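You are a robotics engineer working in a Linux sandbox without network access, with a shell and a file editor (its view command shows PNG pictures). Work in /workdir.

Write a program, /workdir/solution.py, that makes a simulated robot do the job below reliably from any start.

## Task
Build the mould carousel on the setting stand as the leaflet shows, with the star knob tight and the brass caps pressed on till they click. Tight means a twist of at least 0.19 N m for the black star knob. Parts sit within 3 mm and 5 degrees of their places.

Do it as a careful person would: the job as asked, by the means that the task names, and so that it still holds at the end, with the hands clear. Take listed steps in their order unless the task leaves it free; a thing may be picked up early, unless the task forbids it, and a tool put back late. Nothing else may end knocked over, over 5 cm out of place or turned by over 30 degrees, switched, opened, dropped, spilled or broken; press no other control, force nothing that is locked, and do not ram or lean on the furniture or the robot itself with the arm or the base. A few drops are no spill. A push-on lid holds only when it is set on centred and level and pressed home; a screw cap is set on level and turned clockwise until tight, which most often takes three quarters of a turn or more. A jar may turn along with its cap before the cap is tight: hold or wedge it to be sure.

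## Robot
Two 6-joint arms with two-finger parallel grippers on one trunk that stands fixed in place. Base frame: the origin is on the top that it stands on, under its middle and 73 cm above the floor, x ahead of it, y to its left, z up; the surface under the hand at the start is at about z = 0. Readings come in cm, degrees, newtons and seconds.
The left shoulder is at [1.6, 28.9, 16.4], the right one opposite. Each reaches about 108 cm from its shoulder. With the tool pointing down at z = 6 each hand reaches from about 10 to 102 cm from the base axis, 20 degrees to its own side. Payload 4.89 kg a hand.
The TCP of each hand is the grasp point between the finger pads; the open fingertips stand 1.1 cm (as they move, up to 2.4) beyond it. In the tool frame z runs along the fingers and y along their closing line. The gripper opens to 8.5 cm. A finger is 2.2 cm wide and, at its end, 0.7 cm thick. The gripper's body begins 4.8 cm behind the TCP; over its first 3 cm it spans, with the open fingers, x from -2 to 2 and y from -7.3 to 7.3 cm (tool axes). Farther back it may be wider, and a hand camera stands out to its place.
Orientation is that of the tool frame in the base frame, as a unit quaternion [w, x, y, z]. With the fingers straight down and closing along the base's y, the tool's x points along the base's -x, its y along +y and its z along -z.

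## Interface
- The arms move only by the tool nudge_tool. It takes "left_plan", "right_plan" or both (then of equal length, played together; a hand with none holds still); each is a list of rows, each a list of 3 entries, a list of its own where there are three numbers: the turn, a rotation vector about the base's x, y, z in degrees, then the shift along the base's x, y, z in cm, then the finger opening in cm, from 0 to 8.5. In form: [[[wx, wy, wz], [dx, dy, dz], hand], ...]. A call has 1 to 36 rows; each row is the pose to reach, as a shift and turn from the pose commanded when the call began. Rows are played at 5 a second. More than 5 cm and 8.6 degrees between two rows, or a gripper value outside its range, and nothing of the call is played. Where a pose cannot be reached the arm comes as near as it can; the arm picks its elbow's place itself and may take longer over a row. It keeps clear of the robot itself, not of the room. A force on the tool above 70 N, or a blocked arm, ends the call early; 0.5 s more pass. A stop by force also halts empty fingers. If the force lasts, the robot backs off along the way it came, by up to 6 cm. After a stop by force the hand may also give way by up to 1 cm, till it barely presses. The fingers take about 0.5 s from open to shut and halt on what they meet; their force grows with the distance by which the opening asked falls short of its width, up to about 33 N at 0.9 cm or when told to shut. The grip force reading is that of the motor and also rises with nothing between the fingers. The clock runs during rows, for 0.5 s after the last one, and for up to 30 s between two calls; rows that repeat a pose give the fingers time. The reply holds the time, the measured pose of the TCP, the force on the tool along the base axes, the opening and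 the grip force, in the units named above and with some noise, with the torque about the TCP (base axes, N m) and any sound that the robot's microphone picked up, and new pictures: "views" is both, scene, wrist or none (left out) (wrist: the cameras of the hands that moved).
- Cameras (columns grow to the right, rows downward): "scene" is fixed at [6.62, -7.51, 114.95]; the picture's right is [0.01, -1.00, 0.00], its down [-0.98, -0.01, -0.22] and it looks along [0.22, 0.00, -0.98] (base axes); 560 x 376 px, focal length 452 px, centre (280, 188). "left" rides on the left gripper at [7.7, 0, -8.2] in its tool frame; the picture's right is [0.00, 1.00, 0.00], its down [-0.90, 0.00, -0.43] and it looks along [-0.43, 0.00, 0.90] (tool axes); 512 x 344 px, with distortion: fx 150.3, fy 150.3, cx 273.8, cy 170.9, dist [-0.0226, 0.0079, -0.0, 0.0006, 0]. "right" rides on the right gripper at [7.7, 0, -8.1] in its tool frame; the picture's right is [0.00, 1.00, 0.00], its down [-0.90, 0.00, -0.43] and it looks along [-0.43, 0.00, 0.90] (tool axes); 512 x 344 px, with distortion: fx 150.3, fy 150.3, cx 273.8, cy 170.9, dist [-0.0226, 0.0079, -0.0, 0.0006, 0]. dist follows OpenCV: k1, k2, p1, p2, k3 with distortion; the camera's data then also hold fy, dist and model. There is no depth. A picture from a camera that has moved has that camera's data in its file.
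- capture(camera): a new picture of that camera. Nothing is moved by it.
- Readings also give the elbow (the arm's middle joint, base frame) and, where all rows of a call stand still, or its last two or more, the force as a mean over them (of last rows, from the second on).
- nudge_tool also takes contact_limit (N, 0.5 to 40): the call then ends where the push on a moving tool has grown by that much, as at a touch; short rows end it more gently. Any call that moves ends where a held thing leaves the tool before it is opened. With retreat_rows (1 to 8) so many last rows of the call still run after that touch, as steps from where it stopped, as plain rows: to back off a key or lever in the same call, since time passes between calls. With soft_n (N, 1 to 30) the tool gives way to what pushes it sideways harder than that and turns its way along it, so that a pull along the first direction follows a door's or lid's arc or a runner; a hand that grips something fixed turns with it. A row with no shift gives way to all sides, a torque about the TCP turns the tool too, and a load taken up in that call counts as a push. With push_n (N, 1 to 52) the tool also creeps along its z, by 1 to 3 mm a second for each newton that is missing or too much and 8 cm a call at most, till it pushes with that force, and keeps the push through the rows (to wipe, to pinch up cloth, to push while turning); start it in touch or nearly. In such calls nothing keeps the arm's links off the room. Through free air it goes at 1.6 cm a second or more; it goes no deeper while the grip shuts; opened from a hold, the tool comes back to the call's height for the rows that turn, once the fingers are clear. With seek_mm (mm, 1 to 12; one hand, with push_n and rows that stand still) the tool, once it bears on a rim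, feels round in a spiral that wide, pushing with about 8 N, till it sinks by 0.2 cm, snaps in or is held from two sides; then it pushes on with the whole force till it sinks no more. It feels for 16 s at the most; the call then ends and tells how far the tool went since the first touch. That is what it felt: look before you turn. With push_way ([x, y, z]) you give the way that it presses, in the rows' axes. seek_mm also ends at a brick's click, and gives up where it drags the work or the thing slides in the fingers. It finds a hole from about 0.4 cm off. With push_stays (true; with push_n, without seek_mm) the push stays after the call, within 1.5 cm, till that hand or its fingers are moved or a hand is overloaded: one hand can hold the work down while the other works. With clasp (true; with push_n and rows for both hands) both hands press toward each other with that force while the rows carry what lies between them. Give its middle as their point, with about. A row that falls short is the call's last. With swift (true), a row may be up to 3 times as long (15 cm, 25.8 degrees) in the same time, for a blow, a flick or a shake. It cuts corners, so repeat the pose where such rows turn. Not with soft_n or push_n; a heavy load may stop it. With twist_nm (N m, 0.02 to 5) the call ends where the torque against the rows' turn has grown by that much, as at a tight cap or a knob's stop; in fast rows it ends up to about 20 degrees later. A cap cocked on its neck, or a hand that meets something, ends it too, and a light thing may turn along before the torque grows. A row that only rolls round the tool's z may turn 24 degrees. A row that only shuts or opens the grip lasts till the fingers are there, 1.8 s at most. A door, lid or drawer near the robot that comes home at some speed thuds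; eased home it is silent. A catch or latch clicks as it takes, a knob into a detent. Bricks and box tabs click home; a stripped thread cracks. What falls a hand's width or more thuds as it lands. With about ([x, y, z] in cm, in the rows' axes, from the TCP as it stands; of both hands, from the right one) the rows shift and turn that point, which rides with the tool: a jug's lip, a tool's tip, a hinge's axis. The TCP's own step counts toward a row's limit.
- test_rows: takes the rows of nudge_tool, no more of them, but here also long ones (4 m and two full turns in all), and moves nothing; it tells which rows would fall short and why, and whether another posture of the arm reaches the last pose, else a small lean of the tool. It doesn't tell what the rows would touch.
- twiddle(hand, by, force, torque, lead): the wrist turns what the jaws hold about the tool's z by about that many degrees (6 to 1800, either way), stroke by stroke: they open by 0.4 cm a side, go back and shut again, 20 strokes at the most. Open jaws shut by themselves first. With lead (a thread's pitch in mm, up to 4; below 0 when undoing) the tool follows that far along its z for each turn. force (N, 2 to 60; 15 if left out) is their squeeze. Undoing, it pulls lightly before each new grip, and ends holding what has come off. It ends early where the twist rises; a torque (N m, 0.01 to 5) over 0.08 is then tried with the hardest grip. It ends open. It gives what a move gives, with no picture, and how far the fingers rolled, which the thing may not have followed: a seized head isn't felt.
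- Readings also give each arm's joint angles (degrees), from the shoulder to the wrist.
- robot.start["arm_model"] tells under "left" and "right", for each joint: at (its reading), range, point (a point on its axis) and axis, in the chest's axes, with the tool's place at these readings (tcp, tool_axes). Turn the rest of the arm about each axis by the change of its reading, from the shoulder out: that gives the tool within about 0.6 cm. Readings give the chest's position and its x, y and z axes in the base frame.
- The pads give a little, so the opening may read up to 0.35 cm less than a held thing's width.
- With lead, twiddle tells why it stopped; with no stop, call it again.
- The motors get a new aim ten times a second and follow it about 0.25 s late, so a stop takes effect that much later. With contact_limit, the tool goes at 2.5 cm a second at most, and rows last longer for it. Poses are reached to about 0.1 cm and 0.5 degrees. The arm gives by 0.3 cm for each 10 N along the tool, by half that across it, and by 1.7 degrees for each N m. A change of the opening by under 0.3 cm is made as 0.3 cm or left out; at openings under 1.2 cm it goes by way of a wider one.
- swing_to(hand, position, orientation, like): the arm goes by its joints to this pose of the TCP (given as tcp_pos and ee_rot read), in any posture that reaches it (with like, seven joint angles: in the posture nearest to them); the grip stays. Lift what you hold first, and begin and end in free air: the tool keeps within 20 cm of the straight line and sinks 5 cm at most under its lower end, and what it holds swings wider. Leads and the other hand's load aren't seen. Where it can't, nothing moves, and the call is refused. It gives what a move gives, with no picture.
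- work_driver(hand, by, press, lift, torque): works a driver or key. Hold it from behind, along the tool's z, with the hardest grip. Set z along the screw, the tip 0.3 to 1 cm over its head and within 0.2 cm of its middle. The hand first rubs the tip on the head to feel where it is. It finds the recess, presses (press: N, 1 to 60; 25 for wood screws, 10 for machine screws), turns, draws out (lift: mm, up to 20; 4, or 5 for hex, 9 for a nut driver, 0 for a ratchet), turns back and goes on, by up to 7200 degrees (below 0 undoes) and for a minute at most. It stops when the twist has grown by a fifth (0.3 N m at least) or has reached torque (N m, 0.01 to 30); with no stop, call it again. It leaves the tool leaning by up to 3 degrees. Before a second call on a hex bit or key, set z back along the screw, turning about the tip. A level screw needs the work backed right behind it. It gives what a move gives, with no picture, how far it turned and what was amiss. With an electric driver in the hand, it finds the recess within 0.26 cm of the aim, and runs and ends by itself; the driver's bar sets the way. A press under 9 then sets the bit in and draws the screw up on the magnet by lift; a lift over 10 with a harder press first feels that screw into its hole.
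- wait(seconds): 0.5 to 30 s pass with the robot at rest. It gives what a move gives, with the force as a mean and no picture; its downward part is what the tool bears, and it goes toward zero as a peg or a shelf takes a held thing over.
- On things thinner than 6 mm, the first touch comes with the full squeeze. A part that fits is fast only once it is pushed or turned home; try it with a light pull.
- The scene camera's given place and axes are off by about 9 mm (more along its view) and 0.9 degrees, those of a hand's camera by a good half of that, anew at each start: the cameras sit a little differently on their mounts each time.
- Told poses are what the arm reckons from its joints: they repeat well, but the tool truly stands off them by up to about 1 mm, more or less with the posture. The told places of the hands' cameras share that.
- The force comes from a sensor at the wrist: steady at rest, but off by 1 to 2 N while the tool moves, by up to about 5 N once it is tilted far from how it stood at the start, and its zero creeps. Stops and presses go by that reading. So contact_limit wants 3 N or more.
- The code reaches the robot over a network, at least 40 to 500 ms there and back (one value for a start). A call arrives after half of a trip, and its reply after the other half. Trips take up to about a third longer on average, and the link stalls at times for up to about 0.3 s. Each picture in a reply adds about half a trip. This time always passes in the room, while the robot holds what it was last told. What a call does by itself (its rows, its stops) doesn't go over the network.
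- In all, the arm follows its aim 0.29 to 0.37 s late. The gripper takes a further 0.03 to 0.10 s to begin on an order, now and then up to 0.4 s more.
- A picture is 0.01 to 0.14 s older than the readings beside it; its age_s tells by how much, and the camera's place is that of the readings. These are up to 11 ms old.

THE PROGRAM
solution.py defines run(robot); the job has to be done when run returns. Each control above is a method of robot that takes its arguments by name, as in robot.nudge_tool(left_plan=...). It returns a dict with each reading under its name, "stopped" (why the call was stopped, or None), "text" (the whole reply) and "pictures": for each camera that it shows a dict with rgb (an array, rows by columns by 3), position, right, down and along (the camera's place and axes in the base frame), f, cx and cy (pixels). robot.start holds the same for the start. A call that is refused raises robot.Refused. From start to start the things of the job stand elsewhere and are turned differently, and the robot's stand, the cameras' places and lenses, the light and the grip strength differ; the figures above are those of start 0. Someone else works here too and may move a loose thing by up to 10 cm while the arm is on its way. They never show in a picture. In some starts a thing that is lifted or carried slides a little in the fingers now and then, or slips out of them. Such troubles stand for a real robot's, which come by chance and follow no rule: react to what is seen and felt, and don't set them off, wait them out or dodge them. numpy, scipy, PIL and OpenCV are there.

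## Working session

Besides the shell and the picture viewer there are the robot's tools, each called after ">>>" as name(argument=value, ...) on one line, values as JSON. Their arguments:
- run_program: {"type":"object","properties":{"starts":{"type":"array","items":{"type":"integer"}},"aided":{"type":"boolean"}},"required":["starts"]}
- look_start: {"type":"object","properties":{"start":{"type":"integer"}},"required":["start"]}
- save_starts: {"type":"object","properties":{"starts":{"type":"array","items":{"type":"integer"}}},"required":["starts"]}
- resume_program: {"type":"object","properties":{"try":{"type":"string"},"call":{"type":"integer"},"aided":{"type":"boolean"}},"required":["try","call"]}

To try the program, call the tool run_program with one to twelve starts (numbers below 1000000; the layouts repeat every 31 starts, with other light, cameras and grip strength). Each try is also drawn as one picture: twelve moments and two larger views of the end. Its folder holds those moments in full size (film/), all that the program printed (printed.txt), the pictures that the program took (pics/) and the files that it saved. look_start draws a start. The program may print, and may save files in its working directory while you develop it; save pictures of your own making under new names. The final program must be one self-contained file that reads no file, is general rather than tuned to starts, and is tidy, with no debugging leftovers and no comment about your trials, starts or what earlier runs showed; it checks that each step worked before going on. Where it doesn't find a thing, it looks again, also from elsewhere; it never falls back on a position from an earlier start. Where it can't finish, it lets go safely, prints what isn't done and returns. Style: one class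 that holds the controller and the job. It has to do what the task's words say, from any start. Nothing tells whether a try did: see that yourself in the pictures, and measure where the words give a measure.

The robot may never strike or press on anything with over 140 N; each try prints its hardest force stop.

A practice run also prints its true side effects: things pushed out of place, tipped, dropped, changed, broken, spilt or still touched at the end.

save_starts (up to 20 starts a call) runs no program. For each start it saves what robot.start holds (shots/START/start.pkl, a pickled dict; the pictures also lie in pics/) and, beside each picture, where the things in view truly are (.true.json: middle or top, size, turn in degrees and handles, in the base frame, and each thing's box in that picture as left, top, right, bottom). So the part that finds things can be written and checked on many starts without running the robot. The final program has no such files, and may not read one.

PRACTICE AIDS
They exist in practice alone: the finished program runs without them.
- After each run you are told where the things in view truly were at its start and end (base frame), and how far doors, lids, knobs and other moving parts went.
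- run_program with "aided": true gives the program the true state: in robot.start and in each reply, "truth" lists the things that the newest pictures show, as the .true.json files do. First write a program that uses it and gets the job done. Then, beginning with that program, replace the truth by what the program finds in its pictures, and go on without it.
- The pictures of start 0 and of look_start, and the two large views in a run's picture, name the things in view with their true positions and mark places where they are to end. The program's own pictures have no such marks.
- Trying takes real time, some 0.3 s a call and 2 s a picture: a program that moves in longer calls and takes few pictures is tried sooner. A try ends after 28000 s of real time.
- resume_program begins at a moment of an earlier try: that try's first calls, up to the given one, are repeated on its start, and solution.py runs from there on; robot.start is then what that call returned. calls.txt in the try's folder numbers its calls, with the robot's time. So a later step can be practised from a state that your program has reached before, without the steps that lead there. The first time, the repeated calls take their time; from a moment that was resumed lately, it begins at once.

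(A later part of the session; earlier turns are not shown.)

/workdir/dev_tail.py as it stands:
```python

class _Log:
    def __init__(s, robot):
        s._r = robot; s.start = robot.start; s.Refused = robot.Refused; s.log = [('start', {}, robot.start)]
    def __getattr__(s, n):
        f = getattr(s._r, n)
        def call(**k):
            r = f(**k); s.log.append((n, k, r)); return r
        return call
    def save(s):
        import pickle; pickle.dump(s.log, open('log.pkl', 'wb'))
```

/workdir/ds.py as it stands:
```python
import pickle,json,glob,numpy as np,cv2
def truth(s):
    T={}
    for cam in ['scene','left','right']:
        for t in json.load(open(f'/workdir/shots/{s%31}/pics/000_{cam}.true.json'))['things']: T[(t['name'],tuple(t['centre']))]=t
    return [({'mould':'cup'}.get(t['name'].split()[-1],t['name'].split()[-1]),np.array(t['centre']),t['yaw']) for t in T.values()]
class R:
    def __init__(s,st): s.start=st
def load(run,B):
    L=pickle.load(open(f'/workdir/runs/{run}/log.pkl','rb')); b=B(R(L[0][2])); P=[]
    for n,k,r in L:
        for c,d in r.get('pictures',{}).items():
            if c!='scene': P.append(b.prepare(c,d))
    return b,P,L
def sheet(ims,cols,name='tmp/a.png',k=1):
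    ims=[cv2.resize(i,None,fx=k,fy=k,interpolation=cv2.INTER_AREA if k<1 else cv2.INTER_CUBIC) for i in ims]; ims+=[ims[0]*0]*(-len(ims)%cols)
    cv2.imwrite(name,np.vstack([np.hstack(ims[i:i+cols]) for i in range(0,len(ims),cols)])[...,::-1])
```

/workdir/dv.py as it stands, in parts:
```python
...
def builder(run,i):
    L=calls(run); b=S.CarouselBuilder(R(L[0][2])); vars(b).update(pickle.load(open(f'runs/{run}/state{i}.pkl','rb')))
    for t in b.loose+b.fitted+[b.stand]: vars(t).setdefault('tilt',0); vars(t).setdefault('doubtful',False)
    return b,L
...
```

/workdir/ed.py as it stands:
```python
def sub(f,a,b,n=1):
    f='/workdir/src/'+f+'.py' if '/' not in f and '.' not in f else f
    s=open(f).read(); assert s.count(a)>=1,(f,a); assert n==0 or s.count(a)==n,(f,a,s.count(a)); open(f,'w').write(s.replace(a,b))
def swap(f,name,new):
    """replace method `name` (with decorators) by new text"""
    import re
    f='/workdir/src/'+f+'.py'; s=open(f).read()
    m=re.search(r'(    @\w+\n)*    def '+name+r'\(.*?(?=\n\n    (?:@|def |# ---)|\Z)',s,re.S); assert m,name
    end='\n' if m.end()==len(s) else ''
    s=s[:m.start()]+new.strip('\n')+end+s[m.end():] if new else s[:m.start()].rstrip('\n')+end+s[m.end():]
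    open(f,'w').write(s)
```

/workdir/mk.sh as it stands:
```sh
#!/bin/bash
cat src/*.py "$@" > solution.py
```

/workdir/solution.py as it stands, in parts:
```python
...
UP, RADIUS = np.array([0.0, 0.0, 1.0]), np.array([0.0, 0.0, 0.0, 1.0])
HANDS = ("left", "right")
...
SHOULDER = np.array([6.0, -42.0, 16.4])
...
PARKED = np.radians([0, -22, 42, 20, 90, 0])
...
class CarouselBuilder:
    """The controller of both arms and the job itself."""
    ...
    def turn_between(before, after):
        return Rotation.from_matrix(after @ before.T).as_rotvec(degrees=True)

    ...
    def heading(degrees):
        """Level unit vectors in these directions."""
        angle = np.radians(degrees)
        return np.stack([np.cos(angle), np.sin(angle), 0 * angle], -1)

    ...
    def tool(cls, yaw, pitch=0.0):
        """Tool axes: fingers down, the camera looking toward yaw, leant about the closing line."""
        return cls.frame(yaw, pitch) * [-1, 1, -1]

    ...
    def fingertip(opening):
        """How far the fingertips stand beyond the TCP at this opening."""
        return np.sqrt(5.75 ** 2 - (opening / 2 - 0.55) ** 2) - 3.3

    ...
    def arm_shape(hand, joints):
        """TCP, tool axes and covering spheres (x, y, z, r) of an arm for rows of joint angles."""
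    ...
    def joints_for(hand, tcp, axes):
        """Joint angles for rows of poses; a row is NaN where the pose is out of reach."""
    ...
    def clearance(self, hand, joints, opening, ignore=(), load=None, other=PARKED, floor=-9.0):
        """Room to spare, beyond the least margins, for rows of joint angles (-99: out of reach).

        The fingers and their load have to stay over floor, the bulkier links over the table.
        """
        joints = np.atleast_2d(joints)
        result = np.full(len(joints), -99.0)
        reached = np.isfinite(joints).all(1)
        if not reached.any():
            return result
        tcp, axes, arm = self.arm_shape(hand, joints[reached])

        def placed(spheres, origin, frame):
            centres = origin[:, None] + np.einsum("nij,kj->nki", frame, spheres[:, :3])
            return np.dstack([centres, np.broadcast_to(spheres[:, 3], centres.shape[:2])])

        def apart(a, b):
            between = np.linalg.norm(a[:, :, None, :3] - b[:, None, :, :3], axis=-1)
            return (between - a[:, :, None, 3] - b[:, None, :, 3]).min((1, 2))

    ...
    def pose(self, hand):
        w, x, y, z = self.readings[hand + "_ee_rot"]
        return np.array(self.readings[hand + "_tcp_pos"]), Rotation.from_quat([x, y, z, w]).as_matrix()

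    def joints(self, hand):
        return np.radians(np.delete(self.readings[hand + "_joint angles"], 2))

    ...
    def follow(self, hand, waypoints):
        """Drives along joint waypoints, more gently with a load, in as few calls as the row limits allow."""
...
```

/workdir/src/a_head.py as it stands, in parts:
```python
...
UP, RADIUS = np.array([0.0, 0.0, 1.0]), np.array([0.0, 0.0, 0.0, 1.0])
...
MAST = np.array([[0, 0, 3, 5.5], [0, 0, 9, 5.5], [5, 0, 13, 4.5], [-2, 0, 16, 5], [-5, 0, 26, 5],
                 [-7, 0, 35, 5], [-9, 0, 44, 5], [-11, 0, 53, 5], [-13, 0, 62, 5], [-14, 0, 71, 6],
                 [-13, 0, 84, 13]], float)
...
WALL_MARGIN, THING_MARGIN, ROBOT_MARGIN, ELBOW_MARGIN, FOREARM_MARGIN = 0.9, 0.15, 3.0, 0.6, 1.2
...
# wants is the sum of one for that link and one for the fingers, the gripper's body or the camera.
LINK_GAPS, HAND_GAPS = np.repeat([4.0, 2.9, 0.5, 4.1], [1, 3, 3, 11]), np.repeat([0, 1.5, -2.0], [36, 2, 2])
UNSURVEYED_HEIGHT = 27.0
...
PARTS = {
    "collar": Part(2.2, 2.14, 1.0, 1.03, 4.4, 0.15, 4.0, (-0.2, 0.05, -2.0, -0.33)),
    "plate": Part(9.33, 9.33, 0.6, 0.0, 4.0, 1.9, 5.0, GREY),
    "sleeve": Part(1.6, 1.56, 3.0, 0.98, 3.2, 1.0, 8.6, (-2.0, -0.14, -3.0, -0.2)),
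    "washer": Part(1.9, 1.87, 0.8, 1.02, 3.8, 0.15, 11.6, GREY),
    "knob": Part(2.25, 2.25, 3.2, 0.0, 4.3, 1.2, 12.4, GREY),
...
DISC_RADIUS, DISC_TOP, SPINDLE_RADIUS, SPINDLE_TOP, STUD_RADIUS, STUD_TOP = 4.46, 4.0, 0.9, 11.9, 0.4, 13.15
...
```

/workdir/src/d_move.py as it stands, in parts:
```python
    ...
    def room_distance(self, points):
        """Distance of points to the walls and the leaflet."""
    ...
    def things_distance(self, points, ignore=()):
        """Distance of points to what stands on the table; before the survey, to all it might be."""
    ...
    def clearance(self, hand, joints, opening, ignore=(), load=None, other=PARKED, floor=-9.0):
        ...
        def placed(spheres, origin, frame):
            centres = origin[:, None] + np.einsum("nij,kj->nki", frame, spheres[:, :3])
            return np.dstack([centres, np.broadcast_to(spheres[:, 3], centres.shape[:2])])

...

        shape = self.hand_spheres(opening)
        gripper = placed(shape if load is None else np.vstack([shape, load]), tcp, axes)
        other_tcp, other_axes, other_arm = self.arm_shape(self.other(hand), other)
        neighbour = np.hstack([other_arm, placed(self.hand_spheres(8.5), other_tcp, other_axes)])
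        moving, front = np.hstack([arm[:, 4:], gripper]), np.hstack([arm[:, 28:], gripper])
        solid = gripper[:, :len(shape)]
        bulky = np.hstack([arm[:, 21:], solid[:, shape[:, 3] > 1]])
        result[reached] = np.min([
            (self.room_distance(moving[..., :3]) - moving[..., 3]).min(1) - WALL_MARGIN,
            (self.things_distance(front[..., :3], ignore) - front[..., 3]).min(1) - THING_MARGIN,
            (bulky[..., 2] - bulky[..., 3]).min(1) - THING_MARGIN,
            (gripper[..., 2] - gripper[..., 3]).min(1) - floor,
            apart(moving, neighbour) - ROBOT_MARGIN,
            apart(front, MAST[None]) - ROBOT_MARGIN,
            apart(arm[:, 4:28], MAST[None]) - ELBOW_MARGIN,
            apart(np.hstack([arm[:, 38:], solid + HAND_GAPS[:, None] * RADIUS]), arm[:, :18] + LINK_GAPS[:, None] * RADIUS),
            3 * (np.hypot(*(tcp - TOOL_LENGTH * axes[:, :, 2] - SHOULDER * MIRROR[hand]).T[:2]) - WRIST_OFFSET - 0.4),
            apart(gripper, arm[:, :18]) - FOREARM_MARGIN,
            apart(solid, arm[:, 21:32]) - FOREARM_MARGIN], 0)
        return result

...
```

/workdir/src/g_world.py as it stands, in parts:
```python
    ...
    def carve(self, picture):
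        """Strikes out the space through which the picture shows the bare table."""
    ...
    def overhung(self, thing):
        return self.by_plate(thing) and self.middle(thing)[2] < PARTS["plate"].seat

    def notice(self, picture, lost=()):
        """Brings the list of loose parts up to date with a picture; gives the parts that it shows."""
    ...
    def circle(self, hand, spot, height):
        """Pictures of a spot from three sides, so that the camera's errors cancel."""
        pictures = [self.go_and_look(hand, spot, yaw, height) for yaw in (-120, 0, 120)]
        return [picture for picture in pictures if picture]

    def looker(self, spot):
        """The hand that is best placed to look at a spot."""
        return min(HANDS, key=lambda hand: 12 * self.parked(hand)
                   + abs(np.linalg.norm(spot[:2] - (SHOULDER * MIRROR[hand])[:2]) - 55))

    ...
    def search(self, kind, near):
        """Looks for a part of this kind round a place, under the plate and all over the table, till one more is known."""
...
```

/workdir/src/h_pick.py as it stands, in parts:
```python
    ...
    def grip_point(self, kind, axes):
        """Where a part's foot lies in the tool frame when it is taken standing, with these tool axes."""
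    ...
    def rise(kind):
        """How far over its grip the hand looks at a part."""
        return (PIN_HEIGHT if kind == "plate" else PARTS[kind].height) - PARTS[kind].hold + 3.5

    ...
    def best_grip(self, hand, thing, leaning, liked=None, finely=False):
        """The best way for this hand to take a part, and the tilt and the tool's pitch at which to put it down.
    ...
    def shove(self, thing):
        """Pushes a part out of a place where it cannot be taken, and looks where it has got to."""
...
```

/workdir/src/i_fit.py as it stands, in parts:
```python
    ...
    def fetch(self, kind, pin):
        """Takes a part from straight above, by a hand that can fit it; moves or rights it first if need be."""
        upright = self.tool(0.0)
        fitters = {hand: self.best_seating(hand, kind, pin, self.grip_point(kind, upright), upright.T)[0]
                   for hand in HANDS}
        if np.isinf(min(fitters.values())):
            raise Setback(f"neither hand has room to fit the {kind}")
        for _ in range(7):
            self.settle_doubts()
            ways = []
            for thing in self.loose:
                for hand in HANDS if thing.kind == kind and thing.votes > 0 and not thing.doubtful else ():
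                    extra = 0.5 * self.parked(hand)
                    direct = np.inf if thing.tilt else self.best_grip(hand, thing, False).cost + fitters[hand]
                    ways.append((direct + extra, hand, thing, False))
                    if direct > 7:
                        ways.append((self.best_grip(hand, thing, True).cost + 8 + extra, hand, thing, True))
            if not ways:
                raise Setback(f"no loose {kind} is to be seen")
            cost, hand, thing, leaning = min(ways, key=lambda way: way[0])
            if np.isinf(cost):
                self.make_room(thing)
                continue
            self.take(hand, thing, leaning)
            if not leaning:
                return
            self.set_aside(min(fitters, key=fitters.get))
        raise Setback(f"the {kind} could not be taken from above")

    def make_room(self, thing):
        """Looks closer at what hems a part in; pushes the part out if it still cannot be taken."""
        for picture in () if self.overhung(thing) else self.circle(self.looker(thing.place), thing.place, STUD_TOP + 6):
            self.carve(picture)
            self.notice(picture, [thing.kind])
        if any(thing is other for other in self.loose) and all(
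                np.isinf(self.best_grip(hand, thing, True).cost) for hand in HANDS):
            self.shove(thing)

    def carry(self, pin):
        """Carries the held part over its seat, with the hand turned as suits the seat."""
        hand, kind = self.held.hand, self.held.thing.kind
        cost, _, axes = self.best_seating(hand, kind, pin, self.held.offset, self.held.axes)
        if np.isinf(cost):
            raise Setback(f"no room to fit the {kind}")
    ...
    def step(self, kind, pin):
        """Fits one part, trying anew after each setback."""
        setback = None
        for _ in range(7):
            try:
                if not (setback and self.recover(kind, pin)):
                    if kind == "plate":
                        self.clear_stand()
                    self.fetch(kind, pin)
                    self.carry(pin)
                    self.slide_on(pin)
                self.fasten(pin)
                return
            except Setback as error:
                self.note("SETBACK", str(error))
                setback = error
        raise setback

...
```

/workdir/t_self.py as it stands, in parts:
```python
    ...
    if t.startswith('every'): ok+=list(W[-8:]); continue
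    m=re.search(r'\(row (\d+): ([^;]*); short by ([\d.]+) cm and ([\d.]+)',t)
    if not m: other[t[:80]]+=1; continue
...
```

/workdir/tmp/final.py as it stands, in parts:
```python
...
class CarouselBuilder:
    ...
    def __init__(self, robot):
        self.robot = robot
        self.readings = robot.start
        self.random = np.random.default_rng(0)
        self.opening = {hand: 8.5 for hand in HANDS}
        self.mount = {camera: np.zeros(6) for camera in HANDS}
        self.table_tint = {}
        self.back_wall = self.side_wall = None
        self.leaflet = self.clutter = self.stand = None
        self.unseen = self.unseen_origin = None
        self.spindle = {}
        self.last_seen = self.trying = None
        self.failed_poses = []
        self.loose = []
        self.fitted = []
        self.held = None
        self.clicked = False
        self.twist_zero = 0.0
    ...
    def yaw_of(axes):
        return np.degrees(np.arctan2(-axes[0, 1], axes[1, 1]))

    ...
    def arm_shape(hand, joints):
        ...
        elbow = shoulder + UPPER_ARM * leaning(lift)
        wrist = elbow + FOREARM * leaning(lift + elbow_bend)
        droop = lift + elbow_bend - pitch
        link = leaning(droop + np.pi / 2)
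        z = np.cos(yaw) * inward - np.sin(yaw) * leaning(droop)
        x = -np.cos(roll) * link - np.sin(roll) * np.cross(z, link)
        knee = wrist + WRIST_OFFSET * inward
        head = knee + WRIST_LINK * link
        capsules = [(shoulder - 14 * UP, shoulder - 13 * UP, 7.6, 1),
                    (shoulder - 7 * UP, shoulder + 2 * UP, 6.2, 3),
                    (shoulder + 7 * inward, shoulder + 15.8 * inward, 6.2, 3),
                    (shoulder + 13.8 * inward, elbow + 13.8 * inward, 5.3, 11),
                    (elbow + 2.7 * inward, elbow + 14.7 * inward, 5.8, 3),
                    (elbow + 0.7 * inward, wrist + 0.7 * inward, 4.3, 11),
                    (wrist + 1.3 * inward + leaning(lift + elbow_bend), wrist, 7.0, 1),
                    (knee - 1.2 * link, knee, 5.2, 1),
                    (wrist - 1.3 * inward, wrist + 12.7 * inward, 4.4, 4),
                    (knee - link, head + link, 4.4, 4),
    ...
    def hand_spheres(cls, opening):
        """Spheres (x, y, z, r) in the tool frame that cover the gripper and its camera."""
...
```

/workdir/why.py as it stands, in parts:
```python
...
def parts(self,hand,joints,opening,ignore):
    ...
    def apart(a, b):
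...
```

```bash
cd /workdir && cat > tmp/p.py <<'E'
from ed import *
sub('d_move','''        joints = np.atleast_2d(joints)
        result = np.full(len(joints), -99.0)
''','''        joints = np.atleast_2d(joints)
        if len(joints) > 100:
            return np.concatenate([self.clearance(hand, some, opening, ignore, load, other, floor)
                                   for some in np.array_split(joints, len(joints) // 50)])
        result = np.full(len(joints), -99.0)
''')
sub('d_move','''            between = np.linalg.norm(a[:, :, None, :3] - b[:, None, :, :3], axis=-1)
''','''            between = np.sqrt(sum((a[:, :, None, k] - b[:, None, :, k]) ** 2 for k in range(3)))
''')
E
python3 tmp/p.py; cat > dev6.py <<'E'

    def note(self, *a):
        pass
def run(robot):
    import pickle
    b = CarouselBuilder(robot); rng = np.random.default_rng(1); out = []
    b.back_wall, b.side_wall = 200, -200
    for hand in HANDS: b.follow(hand, np.array([b.joints(hand), PARKED]))
    for hand, N in (('right', 700), ('left', 350)):
        start = b.joints(hand); p0, A0 = b.pose(hand); n = 0
        while n < N:
            a = rng.uniform(-110, 110); r = rng.uniform(7, 11); op = rng.uniform(2.5, 7)
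            tip = SHOULDER * [1, 1, 0] + r * b.heading(a) + rng.uniform(0.2, 3) * UP
            pitch = rng.uniform(0, 78)
            if hand == 'right':
                yaw = a + rng.uniform(-60, 60)
                axes = b.tool(yaw, pitch) if rng.uniform() < .75 or pitch > 45 else b.tool(yaw + 180, -pitch)
            else: axes = b.tool(rng.uniform(-20, 110), pitch)
            tcp = tip - b.fingertip(op) * axes[:, 2]
            away = rng.uniform(6, 9) * b.heading(a)
            line = b.joints_for(hand, np.linspace(tcp + away, tcp, 28), np.tile(axes, (28, 1, 1)))
            mid = b.joints_for(hand, tcp + 2 * away + 9 * UP, axes)
            if not np.isfinite(mid).all() or not np.isfinite(line[:16]).all() or np.abs(mid[0] - line[0]).max() > 1: continue
            line = line[np.logical_and.accumulate(np.isfinite(line).all(1))]
            W = np.vstack([np.linspace(start, mid[0], 8)[1:], line])
            T, A, _ = b.arm_shape(hand, W)
            rows = [[b.turn_between(A0, x).tolist(), (t - p0).tolist(), op] for t, x in zip(T, A)]
            try: res = robot.test_rows(**{hand + '_plan': rows})['text']
            except robot.Refused as e: res = 'REFUSED ' + str(e)
            out.append((hand, W, op, res)); n += 1
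    pickle.dump(out, open('probe.pkl', 'wb'))
E
./mk.sh dev6.py; python3 -c "
import solution as S, numpy as np
print(S.CarouselBuilder.tool(0,60))"
```

```text
[[-0.5        0.        -0.8660254]
 [-0.         1.        -0.       ]
 [ 0.8660254  0.        -0.5      ]]
```

>>> run_program(starts=[20])

```text
start 20: the program ran to its end; ended at 73 s after 1052 calls; force stops 0; side effects: none; picture: runs/024_start20/film.png
truly, at the start (base frame, cm): bronze thrust collar middle [58.5, -4.4, 0.5], turned 99.0 degrees; carousel plate middle [29.0, -14.5, 3.5], turned -93.0 degrees; red spacer sleeve middle [50.0, -15.9, 1.5], turned -84.0 degrees; clamp washer middle [42.4, -15.6, 0.4], turned -84.0 degrees; blue seat ring middle [45.4, -57.4, 0.5], turned 101.0 degrees; nylon cup mould middle [19.5, -63.6, 2.3], turned -19.0 degrees; blue seat ring middle [29.0, -29.7, 0.5], turned 95.0 degrees; nylon cup mould middle [19.6, -44.9, 2.3], turned -149.0 degrees; blue seat ring middle [60.3, -76.2, 0.5], turned 50.0 degrees; nylon cup mould middle [27.8, -61.5, 2.3], turned -19.0 degrees; blue seat ring middle [40.7, -72.4, 0.5], turned -68.0 degrees; nylon cup mould middle [28.7, -72.8, 2.3], turned 156.0 degrees; blue seat ring middle [13.3, -73.5, 0.5], turned -90.0 degrees; nylon cup mould middle [31.8, -81.9, 2.3], turned -136.0 degrees; brass mould cap middle [36.5, -31.2, 0.7], turned 153.0 degrees; brass mould cap middle [41.0, -79.6, 0.7], turned 139.0 degrees
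truly, at the end (base frame, cm): bronze thrust collar middle [58.5, -4.4, 0.5], turned 99.0 degrees; carousel plate middle [29.0, -14.5, 3.5], turned -93.0 degrees; red spacer sleeve middle [50.0, -15.9, 1.5], turned -84.0 degrees; clamp washer middle [42.4, -15.6, 0.4], turned -84.0 degrees; blue seat ring middle [45.4, -57.4, 0.5], turned 101.0 degrees; nylon cup mould middle [19.5, -63.6, 2.3], turned -19.0 degrees; blue seat ring middle [29.0, -29.7, 0.5], turned 95.0 degrees; nylon cup mould middle [19.6, -44.9, 2.3], turned -149.0 degrees; blue seat ring middle [60.3, -76.2, 0.5], turned 50.0 degrees; nylon cup mould middle [27.8, -61.5, 2.3], turned -19.0 degrees; blue seat ring middle [40.7, -72.4, 0.5], turned -68.0 degrees; nylon cup mould middle [28.7, -72.8, 2.3], turned 156.0 degrees; blue seat ring middle [13.3, -73.5, 0.5], turned -90.0 degrees; nylon cup mould middle [31.8, -81.9, 2.3], turned -136.0 degrees; brass mould cap middle [36.5, -31.2, 0.7], turned 153.0 degrees; brass mould cap middle [41.0, -79.6, 0.7], turned 139.0 degrees
```

```bash
cd /workdir && cat > t_q.py <<'E'
from dv import *
import re,collections
B=S.CarouselBuilder
D=pickle.load(open('runs/024_start20/probe.pkl','rb'))
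why=collections.Counter(); out=[]
for hand,W,op,res in D:
    m=re.search(r'\(row (\d+): ([^;]*)',res); why[hand,m[2] if m else res[:20]]+=1
    if not m or int(m[1])<10: continue
    k=int(m[1])-1
    tcp,axes,arm=B.arm_shape(hand,W[[k-1,k]]); sh=B.hand_spheres(op)
    g=np.dstack([tcp[:,None]+np.einsum('nij,kj->nki',axes,sh[:,:3]),np.broadcast_to(sh[:,3],(2,len(sh)))])
    a=np.hstack([arm[:,28:],g]); c=(arm if hand=='right' else B.arm_shape('right',np.tile(S.PARKED,(2,1)))[2])[:,:18]
    Dm=np.linalg.norm(a[:,:,None,:3]-c[:,None,:,:3],axis=-1)-a[:,:,None,3]-c[:,None,:,3]
    i,j=np.unravel_index(Dm[1].argmin(),Dm[1].shape)
    tips=g[1,np.r_[0:9,18:27]]; rr=np.hypot(*(tips[:,:2]-S.SHOULDER[:2]).T); q=rr.argmin(); d=tips[q,:2]-S.SHOULDER[:2]
    out.append((hand,i,j,Dm[1,i,j],Dm[0,i,j],rr[q]-.45,np.degrees(np.arctan2(d[1],d[0])),tips[q,2],op,np.degrees(np.arccos(-axes[1,2,2])),Dm[1].min(0)[[0]][0],Dm[1].min(0)[1:4].min()))
print(why)
G=collections.defaultdict(list)
for o in out: G[o[0],('arm',int(o[1])+28) if o[1]<len(arm[0])-28 else ('hand',int(o[1]-(len(arm[0])-28))%18 if o[1]-(len(arm[0])-28)<36 else int(o[1]-(len(arm[0])-28))),int(o[2])].append(o[3])
for k,v in sorted(G.items()):
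    if len(v)>3: print(k,len(v),np.quantile(v,[0,.1,.5,.9,1]).round(1))
pickle.dump(out,open('tmp/o.pkl','wb'))
im=np.full((500,1200,3),255,np.uint8)
for o in out:
    if o[2]==0 and o[1]>=len(arm[0])-28:
        col=(255,0,0) if o[0]=='left' else (0,0,255)
        cv2.circle(im,(int(300+o[6]*2.4),int(500-(o[5]-6)*60)),2,col,-1); cv2.circle(im,(int(620+o[7]*70),int(500-(o[5]-6)*60)),2,col,-1); cv2.circle(im,(int(930+o[9]*3),int(500-(o[5]-6)*60)),2,col,-1)
for r in range(7,14): cv2.line(im,(0,500-(r-6)*60),(1200,500-(r-6)*60),(200,200,200)); cv2.putText(im,str(r),(2,498-(r-6)*60),0,.5,(0,0,0))
cv2.imwrite('tmp/a.png',im[...,::-1])
E
python3 t_q.py
```

```text
Counter({('right', "the arm would meet the robot's body"): 458, ('right', 'every row is in reac'): 221, ('left', 'the arm would meet the other arm'): 213, ('left', "the arm would meet the robot's body"): 115, ('right', 'joint 6 at its end (1 is at the shoulder)'): 21, ('left', 'every row is in reac'): 21, ('left', 'joint 6 at its end (1 is at the shoulder)'): 1})
('left', ('hand', 6), 0) 35 [-0.7  0.8  1.5  3.6  4.4]
('left', ('hand', 14), 0) 10 [1.7 2.1 3.2 3.7 4.5]
('left', ('hand', 38), 2) 14 [-0.6 -0.   0.2  0.7  1.7]
('left', ('hand', 38), 3) 4 [0.5 0.5 0.8 1.  1. ]
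('left', ('hand', 38), 4) 18 [-2.2 -1.5 -0.1  1.7  2.1]
('left', ('hand', 38), 5) 8 [0.1 0.2 0.8 2.2 2.2]
('left', ('hand', 38), 6) 16 [-1.7 -1.5  0.4  1.8  2.4]
('right', ('hand', 0), 0) 6 [0.2 0.2 1.9 2.7 2.8]
('right', ('hand', 6), 0) 273 [-2.8  0.1  1.5  2.5  3.9]
('right', ('hand', 38), 4) 56 [-2.3 -1.3 -0.5  0.8  1.8]
('right', ('hand', 38), 5) 61 [-0.3 -0.2 -0.   1.8  2.6]
```

View /workdir/tmp/a.png

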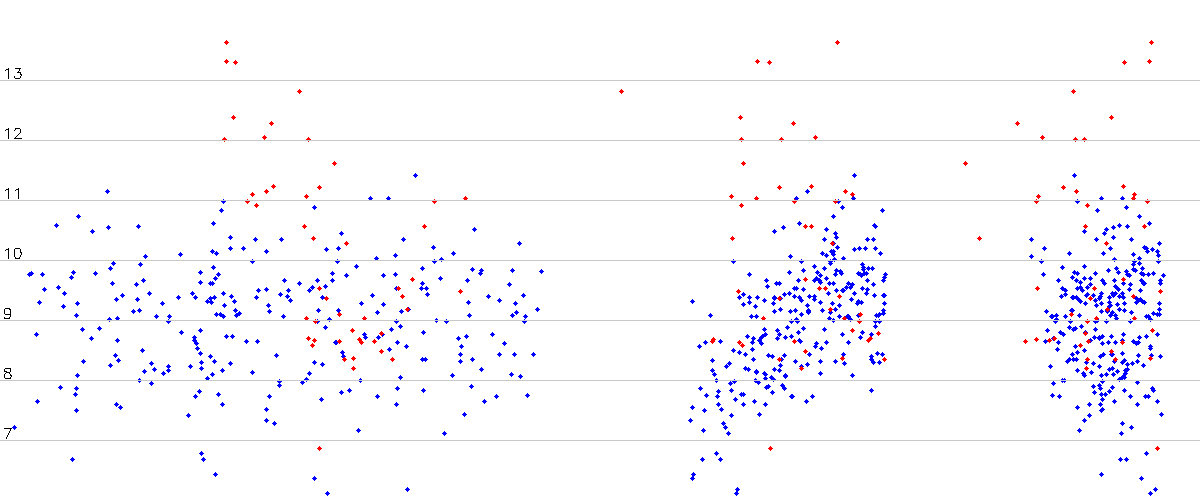

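```bash
cd /workdir && cat > t_g.py <<'E'
from dv import *
import re,glob
from scipy.optimize import least_squares
B=S.CarouselBuilder
def boundary(hand,W,op,res):
    m=re.search(r'\(row (\d+): the arm would meet the (robot|other)[^;]*; short by ([\d.]+) cm',res)
    if not m or int(m[1])<12: return None
    k=int(m[1])-1; T=B.arm_shape(hand,W)[0]; s=np.r_[0,np.cumsum(np.linalg.norm(np.diff(T,axis=0),axis=1))]
    x=np.interp(s[k]-float(m[3]),s,np.arange(len(s))); i=int(x); return W[i]+(x-i)*(W[min(i+1,len(W)-1)]-W[i]),m[2]
def load():
    out=[]
    for hand,W,op,res in pickle.load(open('runs/024_start20/probe.pkl','rb')):
        r=boundary(hand,W,op,res)
        if r: out.append((hand,r[0],op,r[1],'new'))
    for W,res in pickle.load(open('runs/017_start0/probe.pkl','rb')):
        r=boundary('right',W,8.5,res)
        if r: out.append(('right',r[0],8.5,r[1],'old'))
    return out
if __name__=='__main__':
    D=[d for d in load() if d[0]=='right' and d[4]=='new']; J=np.array([d[1] for d in D]); op=np.array([d[2] for d in D])
    tcp,ax,arm=B.arm_shape('right',J)
    cam=tcp+ax@np.array([8.2,0,-9.3]); dc=(np.linalg.norm(cam[:,None]-arm[:,1:18,:3],axis=-1)-arm[:,1:18,3]-3.1).min(1)
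    sel=dc>3.5; print(sel.sum()); tcp,ax,op=tcp[sel],ax[sel],op[sel]
    def dist(p,z0): d=p-S.SHOULDER*[1,1,0]; d[...,2]=np.minimum(d[...,2]-z0,0); return np.linalg.norm(d,axis=-1)
    def m1(v): return dist(tcp+v[0]*ax[:,:,2],v[1])-v[2]
    def m2(v): return np.minimum(*(dist(tcp+(v[0]+v[5]*B.fingertip(op))[:,None]*ax[:,:,2]+s*(v[3]+v[4]*op/2)[:,None]*ax[:,:,1],v[1]) for s in(-1,1)))-v[2]
    for f,v in((m1,[0,6,10]),(m2,[0,6,10,.5,.8,.5])):
        r=least_squares(f,v,loss='soft_l1',f_scale=.2); print(r.x,np.quantile(r.fun,[0,.02,.1,.5,.9,.98,1]))
E
ls runs/*/probe.pkl; python3 t_g.py
```

```text
runs/017_start0/probe.pkl
runs/022_start0/probe.pkl
runs/024_start20/probe.pkl
211
[ 0.18 34.86 34.58] [-1.82 -1.38 -0.89 -0.    0.73  0.99  1.23]
[ 1.95 14.67 16.16  3.84  0.16 -0.76] [-1.42 -0.85 -0.52 -0.01  0.44  0.57  0.69]
```

```bash
cd /workdir && cat > t_q.py <<'E'
from t_g import *
D=[d for d in load() if d[0]=='right']; J=np.array([d[1] for d in D]); op=np.array([d[2] for d in D])
tcp,ax,arm=B.arm_shape('right',J); rng=np.random.default_rng(0)
pan,lift=J[:,0],J[:,1]; ahead=np.stack([np.cos(pan),np.sin(pan),0*pan],1); inw=np.cross(S.UP,ahead); up=np.sin(lift)[:,None]*ahead+np.cos(lift)[:,None]*S.UP
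sh=S.SHOULDER+0*ahead
caps=[(sh-10*S.UP,sh+2*S.UP,6.),(sh+3.8*inw,sh+15.8*inw,6.),(sh+13.8*inw,sh+13.8*inw+40*up,5.)]
def segd(p,a,b):
    t=np.clip(((p-a)*(b-a)).sum(-1)/((b-a)**2).sum(-1),0,1); return np.linalg.norm(p-a-t[...,None]*(b-a),axis=-1)
def gap(p): return np.min([segd(p,a,b)-r for a,b,r in caps],0)
tip=B.fingertip(op)
def pt(x,y,z): return tcp+np.reshape(x,(-1,1))*ax[:,:,0]+np.reshape(y,(-1,1))*ax[:,:,1]+np.reshape(z,(-1,1))*ax[:,:,2]
def terms(v):
    T=[np.minimum(*(gap(pt(0,s*(v[0]+v[1]*op/2),v[2]+v[3]*tip)) for s in(-1,1)))-v[4],
       np.minimum(*(gap(pt(0,s*(v[5]+v[6]*op/2),v[7])) for s in(-1,1)))-v[8],
       gap(pt(0,0,v[9]))-v[10], gap(pt(v[11],0,v[12]))-v[13], np.min([gap(arm[:,k,:3]) for k in range(38,47)],0)-v[14]]
    return np.array(T)
best=None
v0=np.array([.5,1,-1.5,1,4,3,.5,-5,4,-10,6,8,-9,4,6.5])
for k in range(25):
    r=least_squares(lambda v:terms(v).min(0),v0+rng.normal(0,1,15)*np.array([1,.2,1,.3,1,1,.2,1,1,2,1,1,1,1,.5]),loss='soft_l1',f_scale=.15,max_nfev=60)
    if best is None or r.cost<best.cost: best=r
print(len(D),best.x.round(2),np.quantile(best.fun,[0,.02,.1,.5,.9,.98,1])); w=terms(best.x).argmin(0)
for k in range(5):
    if (w==k).any(): print(k,(w==k).sum(),np.quantile(best.fun[w==k],[0,.05,.5,.95,1]))
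E
python3 t_q.py
```

```text
773 [ 3.54  0.31 -6.2   3.    5.57 26.06  4.22 15.08 17.59 -7.43  6.06  9.12 -9.5   2.98  8.87] [-2.81 -1.58 -0.91  0.02  0.65  1.39 20.3 ]
0 575 [-2.81 -1.23  0.03  1.13  2.41]
1 8 [-1.36 -0.98  0.01 14.91 20.3 ]
3 145 [-2.14 -1.25  0.01  0.39  1.33]
4 45 [-1.06 -0.43  0.01  0.81  1.4 ]
```

```bash
cd /workdir && cat > t_q.py <<'E'
from t_g import *
D=load()
def gaps(hand,J,op,z0):
    tcp,axes,arm=B.arm_shape(hand,J); sh=B.hand_spheres(op)
    g=np.column_stack([tcp[0]+sh[:,:3]@axes[0].T,sh[:,3]]); a=np.vstack([arm[0,38:],g])
    c=(arm[0] if hand=='right' else B.arm_shape('right',S.PARKED)[2][0])[:18].copy(); c[0]=[6,-42,z0,6.2]
    return np.linalg.norm(a[:,None,:3]-c[None,:,:3],axis=-1)-a[:,None,3]-c[None,:,3]
rows=[slice(0,9),slice(9,45),slice(45,47),slice(47,49)]; cols=[slice(0,1),slice(1,4),slice(4,7),slice(7,18)]
print(B.arm_shape('right',S.PARKED)[2].shape)
for z0 in (5,6.3,7.5):
  for hand in S.HANDS:
    G=np.array([[[gaps(h,J,op,z0)[r,c].min() for c in cols] for r in rows] for h,J,op,w,_ in D if h==hand and (h=='right' or w=='other')])
    for g0 in (3,3.5,4,4.5):
      M=G-np.array([0,0,1.5,-2])[:,None]-np.array([g0,2.9,.5,4.1]) if hand=='right' else np.minimum(G-3,G[:,:,:1]-g0)
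      m=M.min((1,2)); print(z0,hand,g0,len(m),np.quantile(m,[.1,.5,.9,.97,.99,1]).round(1))
E
python3 t_q.py
```

```text
(1, 47, 4)
5 left 3 39 [-4.  -2.4 -1.7 -0.5 -0.4 -0.4]
5 left 3.5 39 [-4.  -2.4 -1.7 -0.5 -0.4 -0.4]
5 left 4 39 [-4.  -2.4 -1.7 -0.5 -0.4 -0.4]
5 left 4.5 39 [-4.  -2.4 -1.7 -0.5 -0.4 -0.4]
5 right 3 773 [-0.7 -0.3  1.1  1.7  2.4 24.4]
5 right 3.5 773 [-0.8 -0.3  0.7  1.3  1.9 24.4]
5 right 4 773 [-1.1 -0.4  0.2  0.8  1.5 24.4]
5 right 4.5 773 [-1.6 -0.5 -0.1  0.3  1.  24.4]
6.3 left 3 39 [-4.  -2.4 -1.7 -0.5 -0.4 -0.4]
6.3 left 3.5 39 [-4.  -2.4 -1.7 -0.5 -0.4 -0.4]
6.3 left 4 39 [-4.  -2.4 -1.7 -0.5 -0.4 -0.4]
6.3 left 4.5 39 [-4.  -2.4 -1.7 -0.5 -0.4 -0.4]
6.3 right 3 773 [-0.6 -0.2  1.4  1.9  2.7 24.4]
6.3 right 3.5 773 [-0.7 -0.3  0.9  1.5  2.2 24.4]
6.3 right 4 773 [-0.8 -0.3  0.5  1.1  1.7 24.4]
6.3 right 4.5 773 [-1.1 -0.4  0.1  0.6  1.3 24.4]
7.5 left 3 39 [-4.  -2.4 -1.7 -0.5 -0.4 -0.4]
7.5 left 3.5 39 [-4.  -2.4 -1.7 -0.5 -0.4 -0.4]
7.5 left 4 39 [-4.  -2.4 -1.7 -0.5 -0.4 -0.4]
7.5 left 4.5 39 [-4.  -2.5 -1.7 -0.5 -0.4 -0.4]
7.5 right 3 773 [-0.6 -0.1  1.8  2.3  3.  24.4]
7.5 right 3.5 773 [-0.6 -0.2  1.4  1.8  2.5 24.4]
7.5 right 4 773 [-0.7 -0.3  0.9  1.4  2.  24.4]
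7.5 right 4.5 773 [-0.8 -0.3  0.4  1.   1.6 24.4]
```

```bash
cd /workdir && cat > tmp/p.py <<'E'
from ed import *
sub('c_kin','''        capsules = [(shoulder - 14 * UP, shoulder - 13 * UP, 7.6, 1),
''','''        capsules = [(shoulder - 11.4 * UP, shoulder, 6.3, 1),
''')
sub('a_head','np.repeat([4.0, 2.9, 0.5, 4.1]','np.repeat([4.7, 2.9, 0.5, 4.1]')
sub('d_move','''        result[reached] = np.min([
            (self.room_distance(moving[..., :3]) - moving[..., 3]).min(1) - WALL_MARGIN,
            (self.things_distance(front[..., :3], ignore) - front[..., 3]).min(1) - THING_MARGIN,
            (bulky[..., 2] - bulky[..., 3]).min(1) - THING_MARGIN,
            (gripper[..., 2] - gripper[..., 3]).min(1) - floor,
            apart(moving, neighbour) - ROBOT_MARGIN,
            apart(front, MAST[None]) - ROBOT_MARGIN,
            apart(arm[:, 4:28], MAST[None]) - ELBOW_MARGIN,
            apart(np.hstack([arm[:, 38:], solid + HAND_GAPS[:, None] * RADIUS]), arm[:, :18] + LINK_GAPS[:, None] * RADIUS),
            3 *''','''        guarded = np.hstack([arm[:, 38:], solid + HAND_GAPS[:, None] * RADIUS])
        result[reached] = np.min([
            (self.room_distance(moving[..., :3]) - moving[..., 3]).min(1) - WALL_MARGIN,
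            (self.things_distance(front[..., :3], ignore) - front[..., 3]).min(1) - THING_MARGIN,
            (bulky[..., 2] - bulky[..., 3]).min(1) - THING_MARGIN,
            (gripper[..., 2] - gripper[..., 3]).min(1) - floor,
            apart(moving, neighbour) - ROBOT_MARGIN + self.leeway,
            apart(front, MAST[None]) - ROBOT_MARGIN + self.leeway,
            apart(arm[:, 4:28], MAST[None]) - ELBOW_MARGIN,
            apart(guarded, arm[:, :18] + LINK_GAPS[:, None] * RADIUS) + self.leeway,
            3 *''')
sub('b_class','''        self.failed_poses = []
''','''        self.failed_poses = []
        self.leeway = 0.0
''')
swap('i_fit','make_room','''
    def make_room(self, thing):
        """Looks closer at what hems a part in, then plans nearer to the robot's links, at last pushes the part out."""
        for picture in () if self.overhung(thing) else self.circle(self.looker(thing.place), thing.place, STUD_TOP + 6):
            self.carve(picture)
            self.notice(picture, [thing.kind])
        if not any(thing is other for other in self.loose):
            return
        for leeway in (0.0, 0.8, 1.6):
            self.leeway = leeway
            if any(np.isfinite(self.best_grip(hand, thing, True).cost) for hand in HANDS):
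                return
        self.shove(thing)
''')
sub('i_fit','''        setback = None
''','''        setback, self.leeway = None, 0.0
''')
E
python3 tmp/p.py; ./mk.sh dev1.py dev_tail.py; cat > t_q.py <<'E'
from why import *
import tracemalloc,time
for run,st,kind in (('023_start54',19,'cap'),('023_start52',14,'cup')):
    b,L=builder(run,st); t=[t for t in b.loose if t.kind==kind][0]; print(t.place,b.side_wall)
    for lw in (0,.8,1.6):
      b.leeway=lw
      for h in S.HANDS:
        tracemalloc.start(); t0=time.time(); g=b.best_grip(h,t,True); print(lw,h,g.cost,b.yaw_of(g.axes).round(),g.pitch,tracemalloc.get_traced_memory()[1]>>20,'MB',round(time.time()-t0,1)); tracemalloc.stop()
    turns,pit=(v.ravel() for v in np.meshgrid(np.arange(0,360,5),np.arange(-70,81,5)))
    axes=b.tool(turns,pit); tcp=t.place-np.einsum('nij,nj->ni',axes,b.grip_point(kind,axes))
    for hand in ['right']:
      M=[];PP=[]
      for z in (.2,b.rise(kind)):
        J=b.joints_for(hand,tcp+z*S.UP,axes); okk=np.isfinite(J).all(1); b.leeway=0
        M.append(b.clearance(hand,J,S.PARTS[kind].width+1.6,[t])); PP.append(J)
      m=np.min(M,0)
      for i in np.argsort(-m)[:5]: print(hand,turns[i],pit[i],m[i].round(2),*[parts(b,hand,J[i:i+1],S.PARTS[kind].width+1.6,[t])[0] for J in PP])
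E
python3 t_q.py
```

```text
[ 14.22 -51.02   0.  ] -94.0
0 left inf 0.0 -40 9 MB 0.5
0 right 7.187436947984194 -48.0 45 17 MB 0.3
0.8 left 7.638193244515341 20.0 40 9 MB 0.4
0.8 right 5.133382086721695 -45.0 45 3 MB 0.0
1.6 left 7.299494572474323 30.0 45 9 MB 0.0
1.6 right 3.855596321262896 -45.0 45 3 MB 0.0
right 310 70 0.66 [16.41 32.    5.   32.    1.67 47.   29.45  0.82  7.88] [16.28 32.    5.   32.    6.12 47.   29.45  0.66  7.88]
right 315 70 0.65 [17.16 32.    5.   32.    1.67 47.   28.62  0.81  7.58] [17.03 32.    5.   32.    6.12 47.   28.62  0.65  7.58]
right 315 75 0.62 [15.74 32.    5.   32.    0.77 58.   28.49  0.93  7.69] [15.62 32.    5.   32.    5.22 58.   28.49  0.77  7.69]
right 310 75 0.62 [14.95 32.    5.   32.    0.77 58.   29.37  0.94  7.98] [14.82 32.    5.   32.    5.22 58.   29.37  0.78  7.98]
right 305 75 0.57 [14.32 32.    5.   32.    0.77 58.   30.04  0.73  8.26] [14.19 32.    5.   32.    5.22 58.   30.04  0.57  8.26]
[ 15.62 -51.35   0.  ] -63.75
0 left 7.598640397190492 25.0 50 9 MB 0.4
0 right 6.023552535434649 -30.0 30 5 MB 0.0
0.8 left 6.635218407452394 -150.0 -45 9 MB 0.0
0.8 right 6.023552535434649 -30.0 30 5 MB 0.0
1.6 left 4.235218407452394 -150.0 -45 9 MB 0.0
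1.6 right 6.023552535434649 -30.0 30 5 MB 0.0
right 150 -30 0.09 [ 1.01 41.    0.24 53.    5.75 59.   17.37  0.4  10.28] [ 1.01 41.    4.45 53.   11.45 59.   11.82  0.35 10.28]
right 330 30 0.09 [ 1.01 41.    0.24 65.    6.24 47.   17.37  0.4   6.14] [ 1.01 41.    4.45 65.   11.94 47.   11.82  0.35  6.14]
right 335 35 0.0 [ 1.23 41.    0.15 65.    6.02 47.   21.35  0.12  5.65] [ 1.19 32.    4.43 65.   11.72 47.   15.02  0.99  5.65]
right 155 -35 0.0 [ 1.23 41.    0.15 53.    4.69 59.   21.35  0.12  9.85] [ 1.19 32.    4.43 53.   10.39 59.   15.02  0.99  9.85]
right 155 -30 -0.01 [ 1.96 41.    0.14 53.    5.75 59.   16.98  0.13 10.1 ] [ 1.96 41.    4.43 53.   11.45 59.   11.35  0.32 10.1 ]
```

```bash
cd /workdir && python3 lg.py 023_start24 a 126:136 | cut -c1-200; echo; python3 lg.py 023_start27 a 312:345 | cut -c1-220; echo; python3 lg.py 023_start28 a 504:510 | cut -c1-260; echo; python3 lg.py 023_start26 n 36:100;  python3 lg.py 023_start46 n 98:140
```

```text
126 382s r nudg 3 {} [ 32.24 -12.7    6.64] [0.2 0.  0.3] [ 0.04 -0.05  0.01] 6.43 head pan, tilt: [-44.6, 59.3]
127 385s r nudg 7 {} [ 14.62 -17.54  12.97] [-0.1 -0.1  0.9] [ 0.03 -0.05 -0.03] 5.63 head pan, tilt: [-44.6, 59.3]
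129 388s r nudg 2 {} [ 14.64 -17.54  12.97] [0.7 0.3 1.5] [ 0.    0.05 -0.01] 5.63 head pan, tilt: [-44.6, 59.3]
130 395s r nudg 31 {'contact_limit': 5} [ 14.61 -17.5    4.58] [-0.8  0.3  0.6] [ 0.06 -0.11  0.01] 5.63 head pan, tilt: [-44.6, 59.3]  30 : the force on the tool changed 
131 397s r nudg 4 {} [ 14.62 -17.55  13.2 ] [-0.3  0.4  1.2] [-0.01 -0.08  0.  ] 5.63 head pan, tilt: [-44.6, 59.3]
  n SETBACK the fingers met something on the way to the plate
132 400s r nudg 6 {} [ 14.64 -17.62  12.97] [0.5 0.6 0.9] [-0.07 -0.01  0.03] 5.63 head pan, tilt: [-44.6, 59.3]
134 409s r nudg 31 {'contact_limit': 5} [ 14.66 -17.59   4.37] [0.3 0.6 0.9] [-0.06  0.    0.05] 5.63 head pan, tilt: [-44.6, 59.3]
135 410s r nudg 2 {} [ 14.66 -17.61   4.37] [-0.6  1.2  1.3] [-0.5  -0.08 -0.05] 4.08 head pan, tilt: [-44.6, 59.3]

313 806s l nudg 4 {} [ 34.96 -35.7    6.46] [-0.1  0.1 -0.8] [-0.04 -0.04 -0.01] 5.11 
314 811s l nudg 18 {} [30.53 -5.1  16.67] [-0.5 -0.6 -1. ] [ 0.05 -0.13  0.01] 5.11 
315 812s l nudg 3 {} [30.52 -5.11 16.66] [-0.4 -0.7 -0.7] [ 0.07 -0.12  0.  ] 5.11 
  n slip ring -0.11 [-0.03  0.    2.18] 0.05
  n aim [0.14 0.02 5.  ] -4.11
317 814s l nudg 2 {} [30.43 -4.65 14.97] [-0.1 -0.2 -0.4] [ 0.01 -0.05 -0.01] 5.11 
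318 815s l nudg 2 {} [30.34 -4.68 15.02] [ 0.   0.3 -0.5] [-0.04 -0.05 -0.01] 5.11 
319 816s l nudg 2 {} [30.34 -4.68 15.02] [ 0.2  0.2 -0.5] [-0.03  0.02 -0.01] 5.11 
320 818s l nudg 2 {} [30.47 -4.69 14.88] [ 0.2 -0.3 -0.3] [ 0.03 -0.02 -0.01] 5.11 
321 820s l nudg 27 {'contact_limit': 5} [30.49 -4.75 14.12] [-0.1  0.  -0.3] [-0.01 -0.05  0.01] 5.11  8 : the force on the tool changed 
  n down [ 0.11 -0.04  6.34]
322 830s l nudg 3 {'push_n': 9, 'seek_mm': 4} [30.36 -4.95 13.35] [0.8 1.9 0.9] [-0.02 -0.13 -0.01] 5.04  touch: [-0.06, -0.19, -0.23]  3 : it sank and bears again
  n seek [ 0.01 -0.23  5.57]
323 850s l nudg 3 {'push_n': 9, 'seek_mm': 4} [30.52 -5.06  8.97] [0.1 0.5 3.8] [ 0.02 -0.07  0.02] 5.04  touch: [0.16, -0.11, -4.36]
  n seek [ 0.19 -0.38  1.19]
324 854s l nudg 9 {'contact_limit': 20} [30.46 -5.04 16.5 ] [-0.1 -0.2 -1. ] [ 0.02 -0.05 -0.01] 5.04 
  n slip ring 0.07 [-0.03  0.    2.18] 0.05
  n aim [ 0.06 -0.03  5.  ] -0.1
326 855s l nudg 2 {} [30.62 -5.11 14.94] [-0.2 -0.5 -0.1] [ 0.06 -0.06  0.03] 5.04 
327 857s l nudg 2 {} [30.61 -5.12 15.03] [-0.3 -0.4 -0.6] [ 0.03 -0.06  0.01] 5.04 
328 858s l nudg 2 {} [30.48 -5.1  14.9 ] [-0.1  0.  -0.1] [-0.01 -0.03  0.01] 5.04 
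329 859s l nudg 2 {} [30.61 -5.12 15.02] [-0.3 -0.3 -0.3] [ 0.02 -0.07  0.01] 5.04 
330 862s l nudg 28 {'contact_limit': 5} [30.58 -5.09 13.8 ] [-0.2 -0.3 -0.8] [ 0.02 -0.06 -0.02] 5.04  10 : the force on the tool changed 
  n down [-0.    0.03  6.02]
331 870s l nudg 3 {'push_n': 9, 'seek_mm': 7} [30.29 -4.73 12.54] [0.2 0.7 1. ] [ 0.05 -0.1   0.01] 5.04  touch: [-0.29, 0.36, -0.62]  3 : it sank and bears again
  n seek [-0.27  0.39  4.76]
332 877s l nudg 3 {'push_n': 9, 'seek_mm': 7} [30.3  -4.72  9.73] [ 1.2  1.  -0.3] [ 0.08 -0.11  0.02] 5.04  touch: [0.0, 0.02, -2.71]  3 : it sank and bears again
  n seek [-0.25  0.39  1.95]
333 881s l nudg 8 {'contact_limit': 20} [30.3  -4.77 16.75] [-0.1  0.5 -1.1] [-0.09 -0.04 -0.02] 5.04 
  n SETBACK the ring does not slide on
334 882s l nudg 3 {} [30.28 -4.77 16.84] [ 0.1 -0.4 -1.3] [ 0.04 -0.01 -0.01] 5.04 
335 887s l nudg 18 {} [25.92 15.26  6.45] [ 0.1 -0.7 -0.4] [ 0.09 -0.02  0.02] 5.04 
336 891s l nudg 20 {'contact_limit': 5} [25.99 15.24  2.29] [ 0.3 -0.1  0.8] [-0.02 -0.02  0.01] 5.04  19 : the force on the tool changed 
337 893s l nudg 2 {} [25.98 15.24  2.28] [0.1 0.  0.3] [-0.02 -0.02  0.02] 6.47 
338 894s l nudg 3 {} [25.92 15.25  6.55] [-0.1  0.4 -0.7] [-0.08 -0.05 -0.02] 6.47 
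339 897s l nudg 3 {} [26.08 15.25  6.49] [-0.5  0.3  0. ] [-0.07 -0.11  0.  ] 6.89 
341 898s l nudg 2 {} [26.08 15.25  6.48] [-0.4  0.  -0.2] [-0.01 -0.09  0.  ] 6.89 
342 903s l nudg 20 {'contact_limit': 5} [26.02 15.19  2.19] [-0.3 -0.3  0.7] [ 0.02 -0.06  0.02] 6.89 
343 905s l nudg 2 {} [26.02 15.19  2.2 ] [-0.8  0.5  3.2] [ 0.05 -0.01  0.03] 5.14 
345 907s l nudg 4 {} [26.08 15.24  6.46] [-0.1 -0.2 -1.2] [ 0.   -0.04 -0.01] 5.14 

504 1258s r nudg 20 {} [ 49.27 -31.7   10.09] [ 4.6 -1.9 -1.7] [-0.06  0.24 -0.43] 4.12 
505 1263s r nudg 24 {'contact_limit': 5} [ 49.27 -31.78   4.14] [ 4.5 -2.3 -0.9] [ 0.06  0.31 -0.37] 4.12 
506 1264s r nudg 2 {} [ 49.27 -31.78   4.13] [ 4.4 -2.4 -0.6] [ 0.01  0.27 -0.35] 5.28 
507 1266s r nudg 4 {} [ 49.27 -31.78   7.68] [ 4.8 -2.3 -1.5] [-0.1   0.24 -0.45] 5.28 right hand out of reach, approached as far as the arm can: row 2 (row 2: the arm would meet the robot's body; short by 0.4 cm and 0.0 degrees)
508 1280s r nudg 34 {} [ 52.07 -31.14   8.07] [ 1.8 -1.1 -0.1] [ 0.12  0.25 -0.04] 5.28 
509 1284s r nudg 13 {} [ 49.98 -33.    13.09] [ 1.2 -0.6 -0.9] [ 0.06  0.2  -0.01] 5.28 

  s 0 ('collar', None) 37
  n SETBACK the collar is not where it was seen
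  n examined collar [37.39 11.82  0.  ] -0.0 0 0 3 [0.55]
  n SETBACK no loose collar is to be seen
  n slip collar -0.04 [0.02 0.   2.36] 0.09
  n down [ 0.06 -0.07  2.34]
  n seen collar right
  s 1 ('plate', None) 65
  n seen sleeve right
  s 3 ('washer', None) 100
  n SETBACK the washer is not where it was seen
  n slip washer -0.31 [0.04 0.   2.46] 0.08
  n down [-0.03 -0.08  0.54]
  n seek [-0.22 -0.11  0.02]
  n seen washer right
  s 4 ('knob', None) 120
  n SETBACK the knob is not where it was seen
  n slip knob -0.05 [-0.15  0.    3.47] 0.14
  n down [-0.02  0.04  0.74]
  n seek [-0.03  0.06  0.64]
  n stroke 120 [ 35.73 -20.95  12.96] 0.0
```

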